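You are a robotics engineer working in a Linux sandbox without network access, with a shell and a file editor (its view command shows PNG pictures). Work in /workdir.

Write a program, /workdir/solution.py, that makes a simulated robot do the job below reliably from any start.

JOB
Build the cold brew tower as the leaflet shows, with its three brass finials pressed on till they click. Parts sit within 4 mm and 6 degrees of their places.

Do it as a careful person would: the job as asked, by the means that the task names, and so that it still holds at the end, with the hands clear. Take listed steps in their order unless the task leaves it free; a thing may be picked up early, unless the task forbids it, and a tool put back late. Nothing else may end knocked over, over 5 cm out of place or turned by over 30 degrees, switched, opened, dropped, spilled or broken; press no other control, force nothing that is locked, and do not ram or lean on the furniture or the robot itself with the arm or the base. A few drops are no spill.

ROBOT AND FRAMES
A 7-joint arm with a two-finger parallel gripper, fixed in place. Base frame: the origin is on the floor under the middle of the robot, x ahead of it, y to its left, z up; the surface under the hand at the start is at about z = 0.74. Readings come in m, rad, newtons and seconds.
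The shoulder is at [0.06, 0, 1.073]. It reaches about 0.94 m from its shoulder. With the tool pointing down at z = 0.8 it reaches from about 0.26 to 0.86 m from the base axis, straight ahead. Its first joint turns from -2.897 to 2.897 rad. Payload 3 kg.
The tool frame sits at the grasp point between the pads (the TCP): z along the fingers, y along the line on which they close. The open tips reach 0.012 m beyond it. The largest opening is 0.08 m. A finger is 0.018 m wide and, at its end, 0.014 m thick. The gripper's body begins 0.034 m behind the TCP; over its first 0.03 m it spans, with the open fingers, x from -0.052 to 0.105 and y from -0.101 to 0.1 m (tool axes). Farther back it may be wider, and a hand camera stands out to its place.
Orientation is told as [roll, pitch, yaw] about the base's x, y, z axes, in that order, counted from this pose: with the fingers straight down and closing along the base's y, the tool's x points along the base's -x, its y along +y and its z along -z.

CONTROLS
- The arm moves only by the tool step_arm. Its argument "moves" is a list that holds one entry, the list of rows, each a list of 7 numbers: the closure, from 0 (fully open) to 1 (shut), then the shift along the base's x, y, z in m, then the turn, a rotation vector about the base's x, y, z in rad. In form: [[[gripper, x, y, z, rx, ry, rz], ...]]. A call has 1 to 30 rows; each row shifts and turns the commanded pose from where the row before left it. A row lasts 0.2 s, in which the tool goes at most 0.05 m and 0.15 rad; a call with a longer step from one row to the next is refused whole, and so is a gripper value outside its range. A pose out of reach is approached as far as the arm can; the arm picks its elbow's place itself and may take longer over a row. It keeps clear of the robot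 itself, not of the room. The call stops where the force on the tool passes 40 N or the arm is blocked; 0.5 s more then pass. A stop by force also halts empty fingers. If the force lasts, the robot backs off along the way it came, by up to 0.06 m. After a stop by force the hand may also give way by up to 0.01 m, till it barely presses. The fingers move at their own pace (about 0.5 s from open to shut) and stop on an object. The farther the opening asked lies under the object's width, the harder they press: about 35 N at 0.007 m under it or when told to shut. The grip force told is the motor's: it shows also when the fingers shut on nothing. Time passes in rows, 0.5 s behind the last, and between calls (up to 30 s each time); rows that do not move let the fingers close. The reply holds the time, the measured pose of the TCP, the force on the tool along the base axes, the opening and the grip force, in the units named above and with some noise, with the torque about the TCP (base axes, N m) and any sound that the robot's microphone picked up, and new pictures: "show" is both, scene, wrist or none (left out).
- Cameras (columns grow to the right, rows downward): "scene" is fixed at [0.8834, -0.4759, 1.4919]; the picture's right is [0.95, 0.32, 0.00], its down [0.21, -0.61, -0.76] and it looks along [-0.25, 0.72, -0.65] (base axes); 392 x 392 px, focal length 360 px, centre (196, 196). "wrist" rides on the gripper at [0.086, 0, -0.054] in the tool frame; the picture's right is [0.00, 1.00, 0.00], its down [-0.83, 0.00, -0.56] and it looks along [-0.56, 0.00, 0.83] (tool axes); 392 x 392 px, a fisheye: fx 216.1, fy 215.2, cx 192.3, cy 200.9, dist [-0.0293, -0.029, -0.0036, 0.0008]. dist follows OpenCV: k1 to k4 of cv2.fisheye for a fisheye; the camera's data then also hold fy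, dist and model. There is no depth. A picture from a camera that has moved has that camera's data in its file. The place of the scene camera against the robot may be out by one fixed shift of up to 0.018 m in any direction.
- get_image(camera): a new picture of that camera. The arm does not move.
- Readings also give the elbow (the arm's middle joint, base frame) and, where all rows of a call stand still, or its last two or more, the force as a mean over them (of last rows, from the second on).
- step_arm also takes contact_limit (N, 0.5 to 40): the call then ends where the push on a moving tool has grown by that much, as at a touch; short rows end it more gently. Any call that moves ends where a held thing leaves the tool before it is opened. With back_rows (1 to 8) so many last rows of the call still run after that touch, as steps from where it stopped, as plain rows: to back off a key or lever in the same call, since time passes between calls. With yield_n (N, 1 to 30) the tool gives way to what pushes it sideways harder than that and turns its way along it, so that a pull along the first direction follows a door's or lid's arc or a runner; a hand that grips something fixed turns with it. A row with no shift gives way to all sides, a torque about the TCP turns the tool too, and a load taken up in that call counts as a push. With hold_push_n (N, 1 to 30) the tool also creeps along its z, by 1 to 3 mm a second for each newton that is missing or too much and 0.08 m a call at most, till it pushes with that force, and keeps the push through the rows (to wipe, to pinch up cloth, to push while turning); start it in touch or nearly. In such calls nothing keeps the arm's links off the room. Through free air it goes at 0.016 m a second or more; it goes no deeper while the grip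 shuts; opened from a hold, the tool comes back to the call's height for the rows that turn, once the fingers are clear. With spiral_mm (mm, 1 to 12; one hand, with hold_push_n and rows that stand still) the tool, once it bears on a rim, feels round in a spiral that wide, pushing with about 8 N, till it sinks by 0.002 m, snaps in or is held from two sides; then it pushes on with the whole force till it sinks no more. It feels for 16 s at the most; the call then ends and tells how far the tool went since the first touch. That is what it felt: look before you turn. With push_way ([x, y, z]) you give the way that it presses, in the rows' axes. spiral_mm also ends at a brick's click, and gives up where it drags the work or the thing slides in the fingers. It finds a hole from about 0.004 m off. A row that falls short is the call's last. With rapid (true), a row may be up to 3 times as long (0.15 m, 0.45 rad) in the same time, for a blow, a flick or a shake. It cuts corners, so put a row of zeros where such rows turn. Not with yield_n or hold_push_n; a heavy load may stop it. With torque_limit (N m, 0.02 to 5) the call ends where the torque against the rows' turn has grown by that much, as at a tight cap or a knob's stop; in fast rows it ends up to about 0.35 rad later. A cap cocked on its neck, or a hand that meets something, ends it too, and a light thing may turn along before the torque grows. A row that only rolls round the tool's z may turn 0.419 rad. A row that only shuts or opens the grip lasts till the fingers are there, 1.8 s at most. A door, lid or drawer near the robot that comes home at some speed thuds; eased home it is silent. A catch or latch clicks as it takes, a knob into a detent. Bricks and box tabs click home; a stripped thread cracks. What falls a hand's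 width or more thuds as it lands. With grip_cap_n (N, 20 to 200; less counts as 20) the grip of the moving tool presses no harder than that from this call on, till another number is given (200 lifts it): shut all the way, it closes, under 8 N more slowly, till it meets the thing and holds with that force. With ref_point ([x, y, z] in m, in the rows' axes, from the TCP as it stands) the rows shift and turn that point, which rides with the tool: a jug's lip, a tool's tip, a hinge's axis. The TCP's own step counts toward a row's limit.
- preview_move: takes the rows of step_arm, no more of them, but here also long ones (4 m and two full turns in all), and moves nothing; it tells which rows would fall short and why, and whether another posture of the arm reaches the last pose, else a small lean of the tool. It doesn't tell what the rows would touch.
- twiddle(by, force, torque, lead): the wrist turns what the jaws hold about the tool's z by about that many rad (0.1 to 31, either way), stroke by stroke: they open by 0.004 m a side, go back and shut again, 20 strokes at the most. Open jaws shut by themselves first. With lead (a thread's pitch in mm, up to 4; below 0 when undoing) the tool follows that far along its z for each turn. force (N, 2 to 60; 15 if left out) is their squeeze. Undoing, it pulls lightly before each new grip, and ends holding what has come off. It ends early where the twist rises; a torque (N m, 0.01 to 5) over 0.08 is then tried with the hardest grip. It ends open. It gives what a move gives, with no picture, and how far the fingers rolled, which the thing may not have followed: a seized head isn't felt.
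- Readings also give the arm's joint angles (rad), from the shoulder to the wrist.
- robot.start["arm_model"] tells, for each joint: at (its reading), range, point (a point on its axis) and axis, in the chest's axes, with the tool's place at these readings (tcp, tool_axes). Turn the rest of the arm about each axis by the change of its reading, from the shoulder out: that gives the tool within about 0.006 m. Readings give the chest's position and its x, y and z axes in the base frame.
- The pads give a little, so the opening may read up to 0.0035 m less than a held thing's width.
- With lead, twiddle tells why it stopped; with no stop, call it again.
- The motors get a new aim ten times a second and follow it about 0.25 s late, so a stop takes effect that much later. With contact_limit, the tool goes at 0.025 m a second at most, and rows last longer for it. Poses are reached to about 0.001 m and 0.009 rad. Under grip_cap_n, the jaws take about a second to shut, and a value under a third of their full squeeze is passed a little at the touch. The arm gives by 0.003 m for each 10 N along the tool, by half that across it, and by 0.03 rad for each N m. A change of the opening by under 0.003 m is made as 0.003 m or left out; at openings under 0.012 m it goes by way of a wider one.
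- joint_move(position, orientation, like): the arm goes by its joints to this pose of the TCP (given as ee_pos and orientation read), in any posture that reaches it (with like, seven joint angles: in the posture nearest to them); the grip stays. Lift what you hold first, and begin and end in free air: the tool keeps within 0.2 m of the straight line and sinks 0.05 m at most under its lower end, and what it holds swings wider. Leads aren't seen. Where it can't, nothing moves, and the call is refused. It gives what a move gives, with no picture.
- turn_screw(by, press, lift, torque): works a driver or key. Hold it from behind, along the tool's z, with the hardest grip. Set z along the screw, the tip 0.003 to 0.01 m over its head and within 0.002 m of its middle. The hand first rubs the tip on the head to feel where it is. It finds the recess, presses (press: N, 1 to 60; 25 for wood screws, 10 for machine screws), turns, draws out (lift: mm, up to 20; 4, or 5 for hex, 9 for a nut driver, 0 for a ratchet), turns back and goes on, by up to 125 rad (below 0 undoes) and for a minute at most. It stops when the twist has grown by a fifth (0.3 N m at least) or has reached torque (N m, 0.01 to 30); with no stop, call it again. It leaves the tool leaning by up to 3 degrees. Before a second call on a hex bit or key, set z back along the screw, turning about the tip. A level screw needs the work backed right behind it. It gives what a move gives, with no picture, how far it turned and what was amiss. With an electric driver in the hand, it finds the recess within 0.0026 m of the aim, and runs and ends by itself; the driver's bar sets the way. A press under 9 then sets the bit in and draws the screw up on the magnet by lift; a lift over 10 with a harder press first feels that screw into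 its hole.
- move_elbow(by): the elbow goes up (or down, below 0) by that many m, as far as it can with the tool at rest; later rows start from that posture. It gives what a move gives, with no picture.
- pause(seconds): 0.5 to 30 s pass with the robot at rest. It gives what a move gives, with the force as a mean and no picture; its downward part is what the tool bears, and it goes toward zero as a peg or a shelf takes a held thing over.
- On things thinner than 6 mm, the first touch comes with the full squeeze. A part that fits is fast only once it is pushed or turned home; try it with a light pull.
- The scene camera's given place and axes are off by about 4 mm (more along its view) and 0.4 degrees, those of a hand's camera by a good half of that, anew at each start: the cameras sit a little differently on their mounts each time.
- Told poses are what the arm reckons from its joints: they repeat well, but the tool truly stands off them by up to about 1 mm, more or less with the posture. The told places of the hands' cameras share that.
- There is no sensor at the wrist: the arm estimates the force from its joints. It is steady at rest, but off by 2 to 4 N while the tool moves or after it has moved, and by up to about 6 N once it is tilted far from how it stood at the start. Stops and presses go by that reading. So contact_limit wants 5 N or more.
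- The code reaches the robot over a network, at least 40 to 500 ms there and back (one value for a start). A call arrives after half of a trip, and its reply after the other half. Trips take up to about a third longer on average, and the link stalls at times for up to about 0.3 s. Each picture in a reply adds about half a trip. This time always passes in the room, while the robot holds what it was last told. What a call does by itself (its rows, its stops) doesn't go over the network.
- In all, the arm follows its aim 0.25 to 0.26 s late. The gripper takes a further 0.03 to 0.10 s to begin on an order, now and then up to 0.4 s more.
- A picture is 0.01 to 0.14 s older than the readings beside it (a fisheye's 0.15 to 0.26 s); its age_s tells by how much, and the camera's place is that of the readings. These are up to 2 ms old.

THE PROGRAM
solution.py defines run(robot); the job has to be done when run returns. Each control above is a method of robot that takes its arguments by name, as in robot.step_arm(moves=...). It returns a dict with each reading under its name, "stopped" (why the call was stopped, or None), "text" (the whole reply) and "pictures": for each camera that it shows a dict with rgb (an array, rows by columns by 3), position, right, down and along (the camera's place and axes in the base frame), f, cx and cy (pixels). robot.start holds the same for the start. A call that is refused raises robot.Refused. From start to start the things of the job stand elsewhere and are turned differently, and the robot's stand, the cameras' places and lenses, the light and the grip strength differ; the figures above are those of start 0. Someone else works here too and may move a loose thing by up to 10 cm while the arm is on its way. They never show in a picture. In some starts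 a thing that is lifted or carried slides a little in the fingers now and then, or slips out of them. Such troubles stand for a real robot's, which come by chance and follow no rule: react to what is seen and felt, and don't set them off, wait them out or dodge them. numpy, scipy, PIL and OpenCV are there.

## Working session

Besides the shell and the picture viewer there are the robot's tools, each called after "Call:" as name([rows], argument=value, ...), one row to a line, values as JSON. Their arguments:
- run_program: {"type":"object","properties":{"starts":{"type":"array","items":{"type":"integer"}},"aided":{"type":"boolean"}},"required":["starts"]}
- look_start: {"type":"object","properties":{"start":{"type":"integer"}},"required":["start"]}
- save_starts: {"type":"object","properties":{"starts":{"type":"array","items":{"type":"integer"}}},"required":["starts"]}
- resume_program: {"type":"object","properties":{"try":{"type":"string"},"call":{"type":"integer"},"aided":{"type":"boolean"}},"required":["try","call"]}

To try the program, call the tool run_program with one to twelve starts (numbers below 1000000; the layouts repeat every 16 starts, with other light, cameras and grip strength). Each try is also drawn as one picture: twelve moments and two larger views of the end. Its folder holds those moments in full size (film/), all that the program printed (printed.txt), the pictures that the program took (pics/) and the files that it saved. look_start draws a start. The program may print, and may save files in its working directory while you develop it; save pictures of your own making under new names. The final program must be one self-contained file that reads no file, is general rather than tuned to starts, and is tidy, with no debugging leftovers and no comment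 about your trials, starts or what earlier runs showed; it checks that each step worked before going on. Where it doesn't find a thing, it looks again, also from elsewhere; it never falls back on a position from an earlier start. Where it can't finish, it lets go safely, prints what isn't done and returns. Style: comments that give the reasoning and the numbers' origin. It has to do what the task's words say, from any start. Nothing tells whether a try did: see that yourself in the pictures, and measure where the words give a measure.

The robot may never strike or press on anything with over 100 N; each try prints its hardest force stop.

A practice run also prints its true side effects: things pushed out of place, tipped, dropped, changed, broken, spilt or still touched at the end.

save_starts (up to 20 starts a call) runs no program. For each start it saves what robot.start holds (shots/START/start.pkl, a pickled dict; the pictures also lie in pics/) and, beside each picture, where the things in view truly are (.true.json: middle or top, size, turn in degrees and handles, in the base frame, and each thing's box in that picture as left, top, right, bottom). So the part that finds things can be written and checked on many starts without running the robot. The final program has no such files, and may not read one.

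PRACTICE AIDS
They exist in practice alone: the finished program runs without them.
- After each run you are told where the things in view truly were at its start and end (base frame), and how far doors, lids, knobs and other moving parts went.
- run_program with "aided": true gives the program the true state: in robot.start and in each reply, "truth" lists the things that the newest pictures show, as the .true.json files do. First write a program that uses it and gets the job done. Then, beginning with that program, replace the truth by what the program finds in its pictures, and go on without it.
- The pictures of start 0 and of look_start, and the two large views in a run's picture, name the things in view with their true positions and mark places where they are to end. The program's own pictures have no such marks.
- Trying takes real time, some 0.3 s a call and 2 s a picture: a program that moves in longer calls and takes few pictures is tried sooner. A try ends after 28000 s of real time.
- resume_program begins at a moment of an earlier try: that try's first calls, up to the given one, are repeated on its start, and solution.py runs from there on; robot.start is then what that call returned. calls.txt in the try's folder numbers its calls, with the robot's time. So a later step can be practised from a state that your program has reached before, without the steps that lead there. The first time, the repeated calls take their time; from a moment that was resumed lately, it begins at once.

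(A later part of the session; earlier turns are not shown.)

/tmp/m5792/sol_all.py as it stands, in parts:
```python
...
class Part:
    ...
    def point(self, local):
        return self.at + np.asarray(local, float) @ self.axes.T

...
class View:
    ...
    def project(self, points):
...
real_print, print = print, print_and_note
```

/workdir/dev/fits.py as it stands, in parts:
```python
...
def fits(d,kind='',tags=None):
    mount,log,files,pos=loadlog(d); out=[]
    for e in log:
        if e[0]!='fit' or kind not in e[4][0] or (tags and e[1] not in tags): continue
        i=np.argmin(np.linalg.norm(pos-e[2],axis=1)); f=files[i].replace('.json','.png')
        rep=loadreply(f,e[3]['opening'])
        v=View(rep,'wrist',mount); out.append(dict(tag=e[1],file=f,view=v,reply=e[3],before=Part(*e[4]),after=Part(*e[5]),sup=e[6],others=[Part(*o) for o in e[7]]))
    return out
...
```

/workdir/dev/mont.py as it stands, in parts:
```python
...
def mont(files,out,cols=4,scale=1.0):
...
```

View /tmp/f.png

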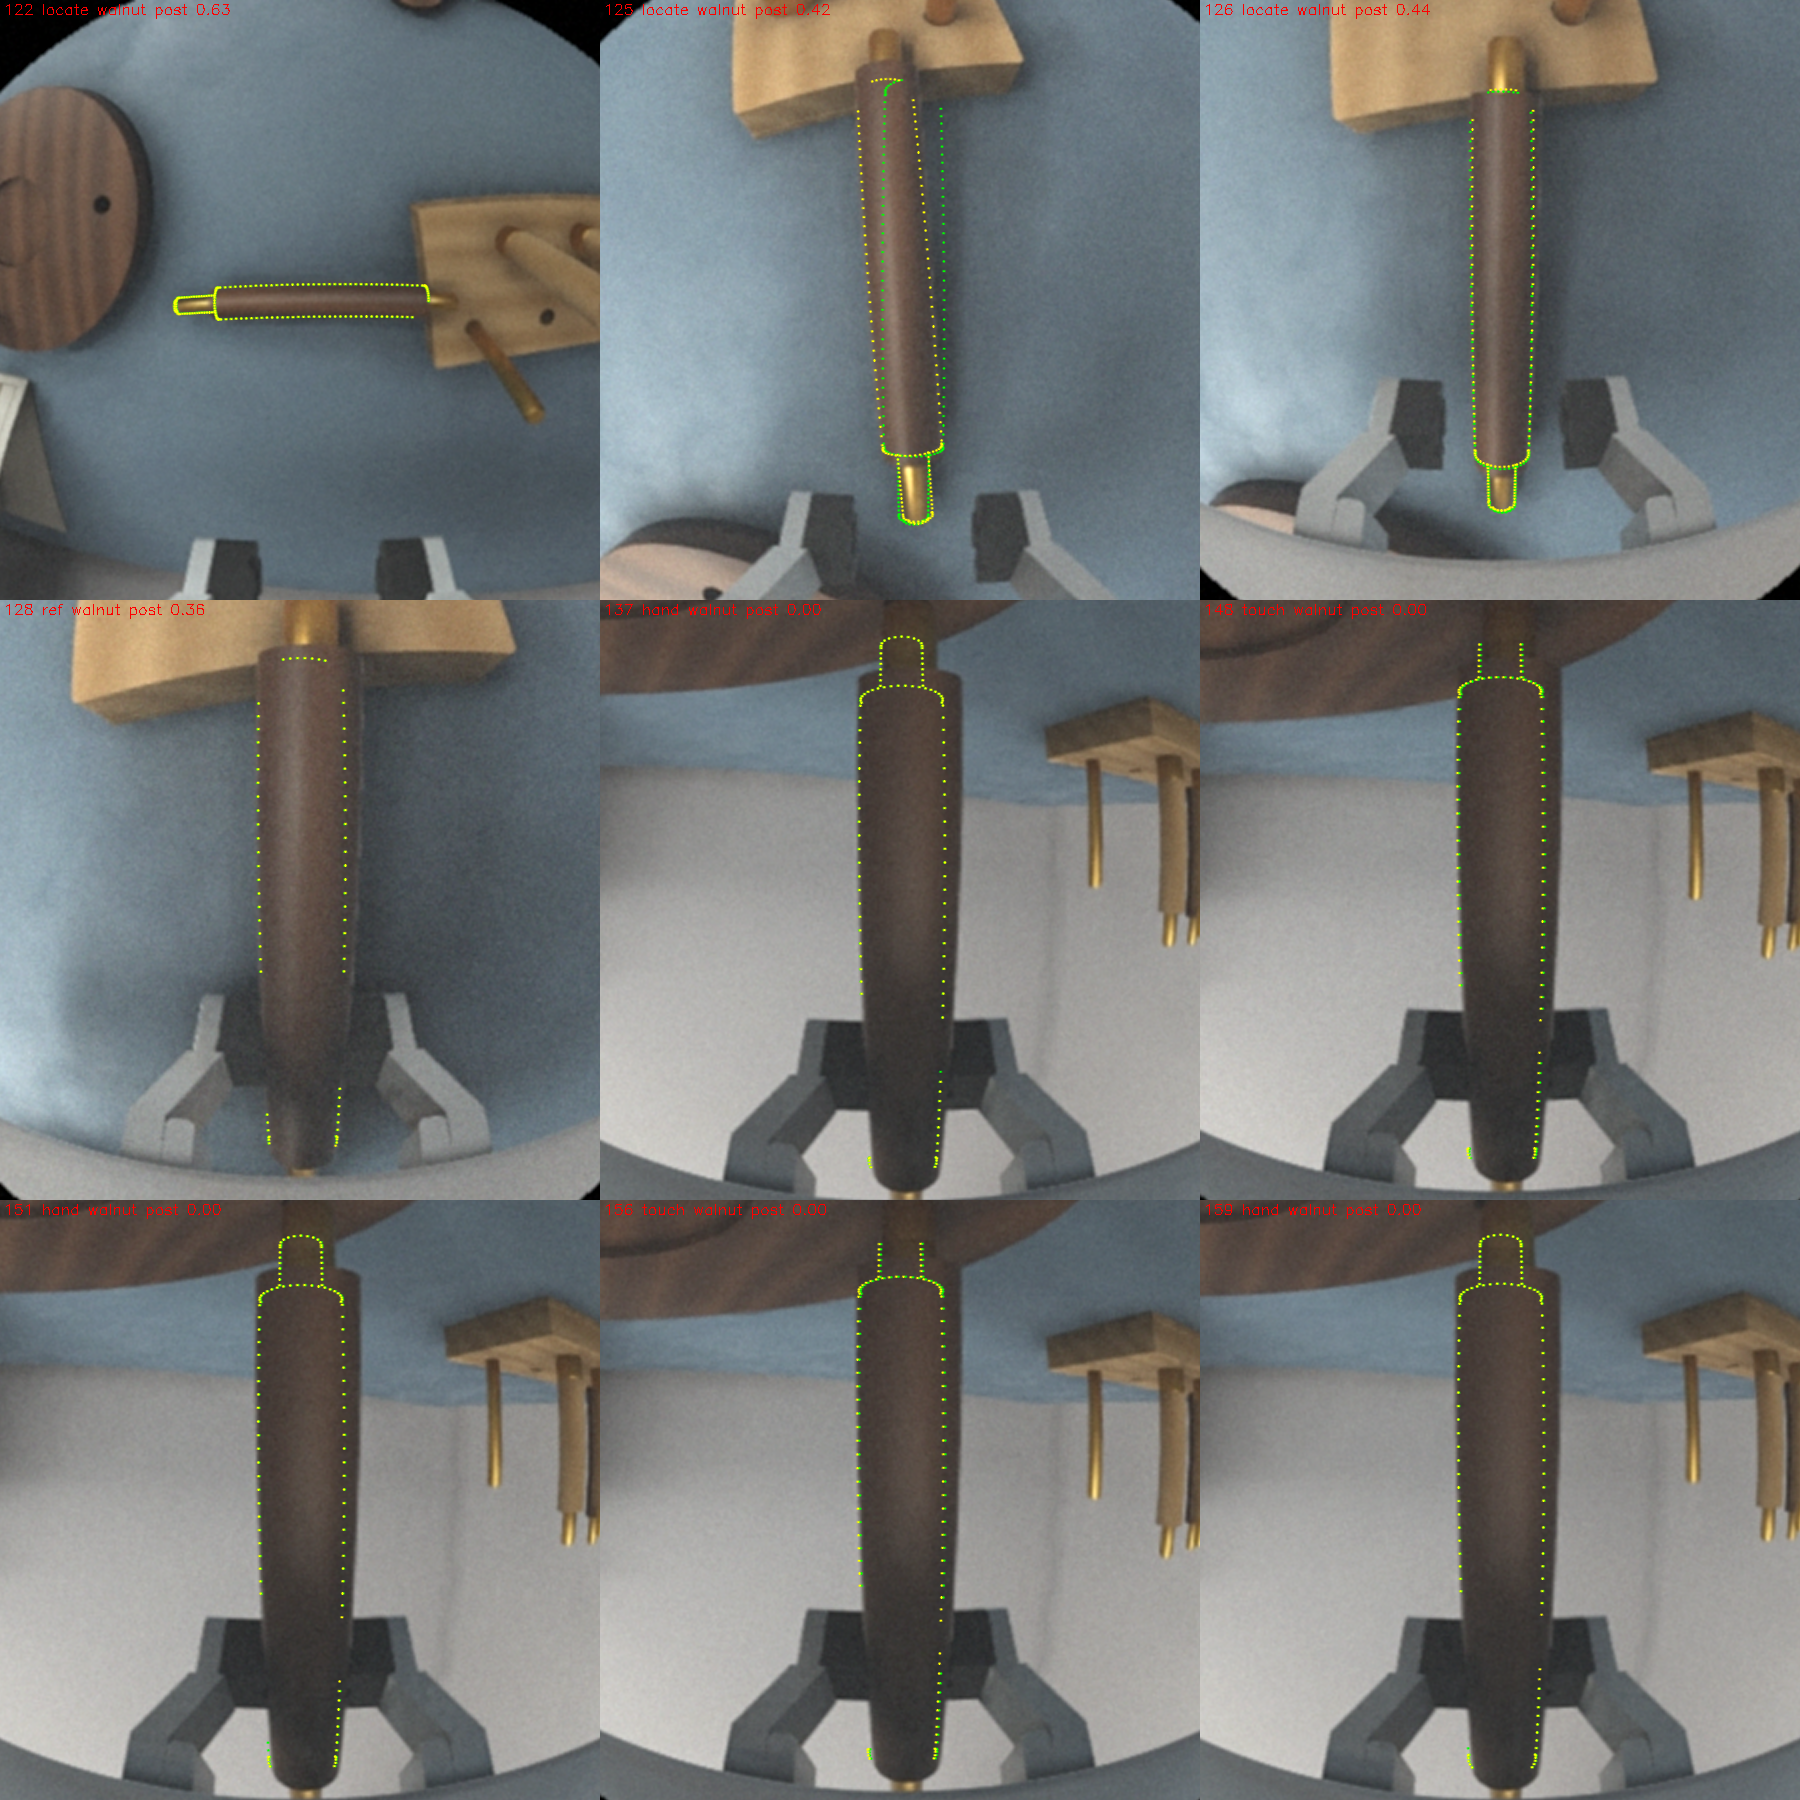

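```bash
cd /workdir && python3 - <<'E'
import pickle
_,log=pickle.load(open('/workdir/runs/028_start35/log.pkl','rb'))
for e in log:
    if e[0]=='call' and 152<e[1]['clock']<172: print(e[1]['clock'],e[1]['opening'],e[1]['ee_pos'],e[1]['ft_force'],(e[1]['stopped'] or '')[:90],e[2],e[3][1:4].round(4))
E
sed -n '/DROP walnut post 2/,$p' runs/028_start44/notes.txt | grep -E "DROP|again close|plan|park|PRINT|peck|pushed|SLID|ref |gripped" | cut -c1-120 | awk '/DROP/{k=9} k-->0'
```

```text
152.6 0.0293 [0.432, 0.6126, 0.9564] [0.3, 0.8, -2.4]  {} [-0.  0.  0.]
154.4 0.0293 [0.4312, 0.6116, 0.9565] [0.5, 0.4, -3.3]  {} [-0.0006 -0.0014  0.    ]
157.8 0.0293 [0.4313, 0.6116, 0.9012] [-0.1, 1.5, -0.4] stopped in row 13: the force on the tool changed by as much as was asked; the commanded po {'contact_limit': 6.0} [ 0.     0.    -0.078]
160.6 0.0293 [0.4316, 0.6109, 0.9571] [-0.1, 1.0, -2.7]  {} [0.     0.     0.0555]
162.5 0.0293 [0.4325, 0.6105, 0.9568] [-0.7, 0.1, -1.8]  {} [ 0.0006 -0.0006  0.    ]
164.3 0.0293 [0.4326, 0.6105, 0.9568] [-0.8, 0.1, -1.8]  {} [-0.     -0.0001  0.    ]
168.3 0.0293 [0.4324, 0.6106, 0.8785] [0.6, -0.1, -0.4]  {'contact_limit': 6.0} [ 0.     0.    -0.078]
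170.1 0.0183 [0.4324, 0.6106, 0.8785] [0.5, -0.3, -0.2]  {} [0. 0. 0.]
  230   !! DROP walnut post 2 [0.53  0.595 0.94 ] thud, thud
PRINT walnut post 2: the walnut post slipped out of the fingers
  253 again close walnut post [0.526 0.477 0.749] lean 1.57 yaw 1.09 sup 0.72
  253 === park walnut post [0.224 0.693 0.749] 1.5708
  253 plan walnut post r 0.59 twist 0.30 pitch -1.31 lower 0.08
  272 gripped walnut post 0.0182 26.7 servo 0.4
  272   ref    walnut post   sup 0.41 d [0.5 0.2 0.1] [-0.  1. -0.]
  294 SLID walnut post touch [-0.473 -0.419  2.024] [-4, -4, 2, -2]
  300 plan walnut post r 0.72 twist 1.50 pitch -0.73 lower 0.00
  505   !! DROP carafe [0.589 0.123 0.791] None
PRINT carafe: the carafe slipped out of the fingers
  522 again close carafe [0.58  0.154 0.776] lean 0.00 yaw -0.00 sup 0.51
  522 plan carafe r 0.54 twist -0.35 pitch 0.00 lower 0.00
  541 gripped carafe 0.0498 27.0 servo 0.2
  541   ref    carafe        sup 0.64 d [ 0.  -0.   0.4] [-0.  2.  0.]
  579 plan white lid r 0.39 twist 0.00 pitch 0.00 lower 0.00
  592 gripped white lid 0.0488 27.0 servo 0.4
  592   ref    white lid     sup 0.80 d [-0.3 -0.5  0.2] [-0. -2. -0.]
  644   !! DROP lower shelf [0.259 0.45  0.89 ] thud
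PRINT lower shelf: the shelf slipped out of the fingers
  659 again close shelf [0.237 0.464 0.746] lean 0.00 yaw 1.13 sup 0.81
  659 plan shelf r 0.50 twist -0.07 pitch 0.00 lower 0.00
  675 gripped shelf 0.0294 26.9 servo 0.1
  675   ref    shelf         sup 0.71 d [-0.2 -0.3  0.2] [ 0. -1.  0.]
  703 plan grounds glass r 0.68 twist 0.00 pitch 0.00 lower 0.00
  723 gripped grounds glass 0.0535 26.8 servo 0.2
  723   ref    grounds glass sup 0.75 d [-0.1  0.   0.7] [-0. -1. -0.]
  774   !! DROP filter [0.756 0.225 0.861] thud
PRINT filter: the filter slipped out of the fingers
  788 again close filter [0.732 0.23  0.78 ] lean 0.00 yaw -0.00 sup 0.65
  788 plan filter r 0.71 twist 0.00 pitch 0.00 lower 0.00
  806 gripped filter 0.0076 26.9 servo 0.4
  806   ref    filter        sup 0.67 d [ 0.7 -0.7 -0. ] [-0. -2.  0.]
  846 plan red lid r 0.68 twist 0.00 pitch 0.00 lower 0.00
  862 gripped red lid 0.0528 27.1 servo 0.3
  862   ref    red lid       sup 0.70 d [0.3 0.  0. ] [ 0. -2.  0.]
  918   !! DROP beech post 1 [0.509 0.633 0.838] None
PRINT beech post 1: the beech post slipped out of the fingers
  931 again close beech post [0.509 0.633 0.825] lean 0.00 yaw 0.00 sup 0.56
  931 plan beech post r 0.78 twist 0.52 pitch 0.00 lower 0.00
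  947 gripped beech post 0.0182 27.2 servo 0.3
  947   ref    beech post    sup 0.37 d [-0.2 -0.6  0.7] [0. 1. 0.]
  982 plan beech post r 0.77 twist 0.17 pitch 0.00 lower 0.00
  998 gripped beech post 0.0182 26.7 servo 1.1 0.5
  998   ref    beech post    sup 0.54 d [-0.4 -0.5  0.4] [-0.  1. -0.]
 1003   !! DROP beech post 2 [0.536 0.505 0.94 ] thud
PRINT beech post 2: the beech post slipped out of the fingers
 1018 again close beech post [0.536 0.526 0.801] lean 0.00 yaw -0.00 sup 0.71
 1018 plan beech post r 0.71 twist 0.00 pitch 0.00 lower 0.00
 1035 gripped beech post 0.0182 27.6 servo 0.6
 1035   ref    beech post    sup 0.51 d [ 0.2 -0.8  0.4] [ 0. -0.  0.]
 1064 plan beech post r 0.79 twist 0.00 pitch 0.00 lower 0.00
 1079 gripped beech post 0.0182 27.1 servo 0.9
 1079   ref    beech post    sup 0.52 d [ 0.  -0.1  0.4] [-0.  1.  0.]
 1188   !! DROP finial 1 [0.233 0.262 0.889] thud
PRINT finial 1: the finial slipped out of the fingers
 1203 again close finial [0.293 0.27  0.752] lean 0.00 yaw -0.00 sup 0.82
 1203 plan finial r 0.32 twist 0.00 pitch 0.00 lower 0.00
 1222 gripped finial 0.0188 26.9 servo 0.3
 1222   ref    finial        sup 0.56 d [-0.2 -0.5 -0.1] [0. 0. 0.]
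 1266 plan finial r 0.36 twist 0.00 pitch 0.00 lower 0.00
 1282 gripped finial 0.0191 27.7 servo 0.3
 1282   ref    finial        sup 0.44 d [-0.  -0.4 -0. ] [-0.  0.  0.]
 1444   !! DROP needle [0.574 0.519 0.89 ] thud
PRINT needle: the needle slipped out of the fingers
 1462 again close needle [0.569 0.493 0.745] lean 1.57 yaw -1.79 sup 0.64
 1462 === park needle [0.404 0.513 0.745] 1.5708
 1462 plan needle r 0.75 twist 0.57 pitch 1.48 lower 0.04
 1483 gripped needle 0.0089 26.0 servo 0.8
 1483   ref    needle        sup 0.40 d [-0.  -0.3  0. ] [0. 0. 0.]
 1512 plan needle r 0.62 twist 1.51 pitch -0.73 lower 0.00
 1526 plan needle r 0.62 twist 1.51 pitch -0.73 lower 0.00
 1604   !! DROP blue lid [0.628 0.13  1.04 ] thud
PRINT blue lid: the blue lid slipped out of the fingers
 1622 again close blue lid [0.658 0.079 0.747] lean 0.00 yaw -0.00 sup 0.81
 1622 plan blue lid r 0.60 twist 0.00 pitch 0.00 lower 0.00
 1634 gripped blue lid 0.0571 26.7 servo 1.0 0.5
 1634   ref    blue lid      sup 0.69 d [-0.1 -0.6  1. ] [ 0. -4.  0.]
PRINT The tower is built.
```

```bash
cd /workdir/dev && grep -A6 "DROP needle" ../runs/028_start44/notes.txt | grep rated | cut -c1-220; python3 - <<'E'
from fits import *
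Fs=[f for f in fits('/workdir/runs/028_start44','needle',['locate','ref','hand'])]
print([(f['file'][-13:-10],f['tag'],round(f['sup'],2)) for f in Fs])
ims=[]
for f in [Fs[i] for i in (3,4,7,9,-3,-2)]:
    v=f['view']; p=f['after']; row=[]
    for z in (0.004,0.101):
        c=v.project(p.point([[0,0,z]]))[0]; c=np.clip(c,30,361).astype(int)
        im=(v.rgb[c[1]-30:c[1]+30,c[0]-30:c[0]+30,::-1]*1.6).clip(0,255).astype(np.uint8)
        im=cv2.resize(im,None,fx=4,fy=4,interpolation=cv2.INTER_CUBIC); cv2.putText(im,f['file'][-13:-10]+(' foot' if z<.05 else ' top'),(3,14),0,.5,(0,0,255),1); ims.append(im)
mont(ims,'/tmp/f.png',4)
E
```

```text
 1454   rated 31/0.62(0.571 0.489 0.745 y1.42 l1.57) 28/0.58(0.569 0.492 0.745 y-1.81 l1.57) 10/0.00(0.574 0.520 0.792 y0.00 l0.00) -0/0.00(0.525 0.312 1.048 y0.73 l0.00)
 1462   rated 65/0.64(0.569 0.493 0.745 y-1.79 l1.57) 64/0.63(0.568 0.490 0.745 y1.35 l1.57) 60/0.62(0.571 0.490 0.745 y1.42 l1.57) 10/0.00(0.574 0.520 0.792 y0.00 l0.00)
[('614', 'locate', np.float64(0.74)), ('615', 'locate', np.float64(0.71)), ('617', 'ref', np.float64(0.65)), ('627', 'locate', np.float64(0.46)), ('631', 'locate', np.float64(0.44)), ('632', 'locate', np.float64(0.65)), ('634', 'ref', np.float64(0.4)), ('641', 'hand', 0.0), ('651', 'locate', np.float64(0.54)), ('652', 'locate', np.float64(0.52)), ('653', 'locate', np.float64(0.52)), ('655', 'ref', np.float64(0.43)), ('662', 'hand', 0.0), ('666', 'hand', 0.0)]
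```

```bash
cd /workdir && wc -l src/*.py && ls runs | tail -10
```

```text
   265 src/a_shapes.py
   239 src/b_view.py
   279 src/c_map.py
   317 src/d_room.py
    93 src/e_arm.py
   213 src/f_plan.py
   304 src/g_bench.py
   384 src/h_job.py
  2094 total
026_start38
026_start40
026_start41
026_start42
026_start43
026_start44
026_start45
027_start44
028_start35
028_start44
```

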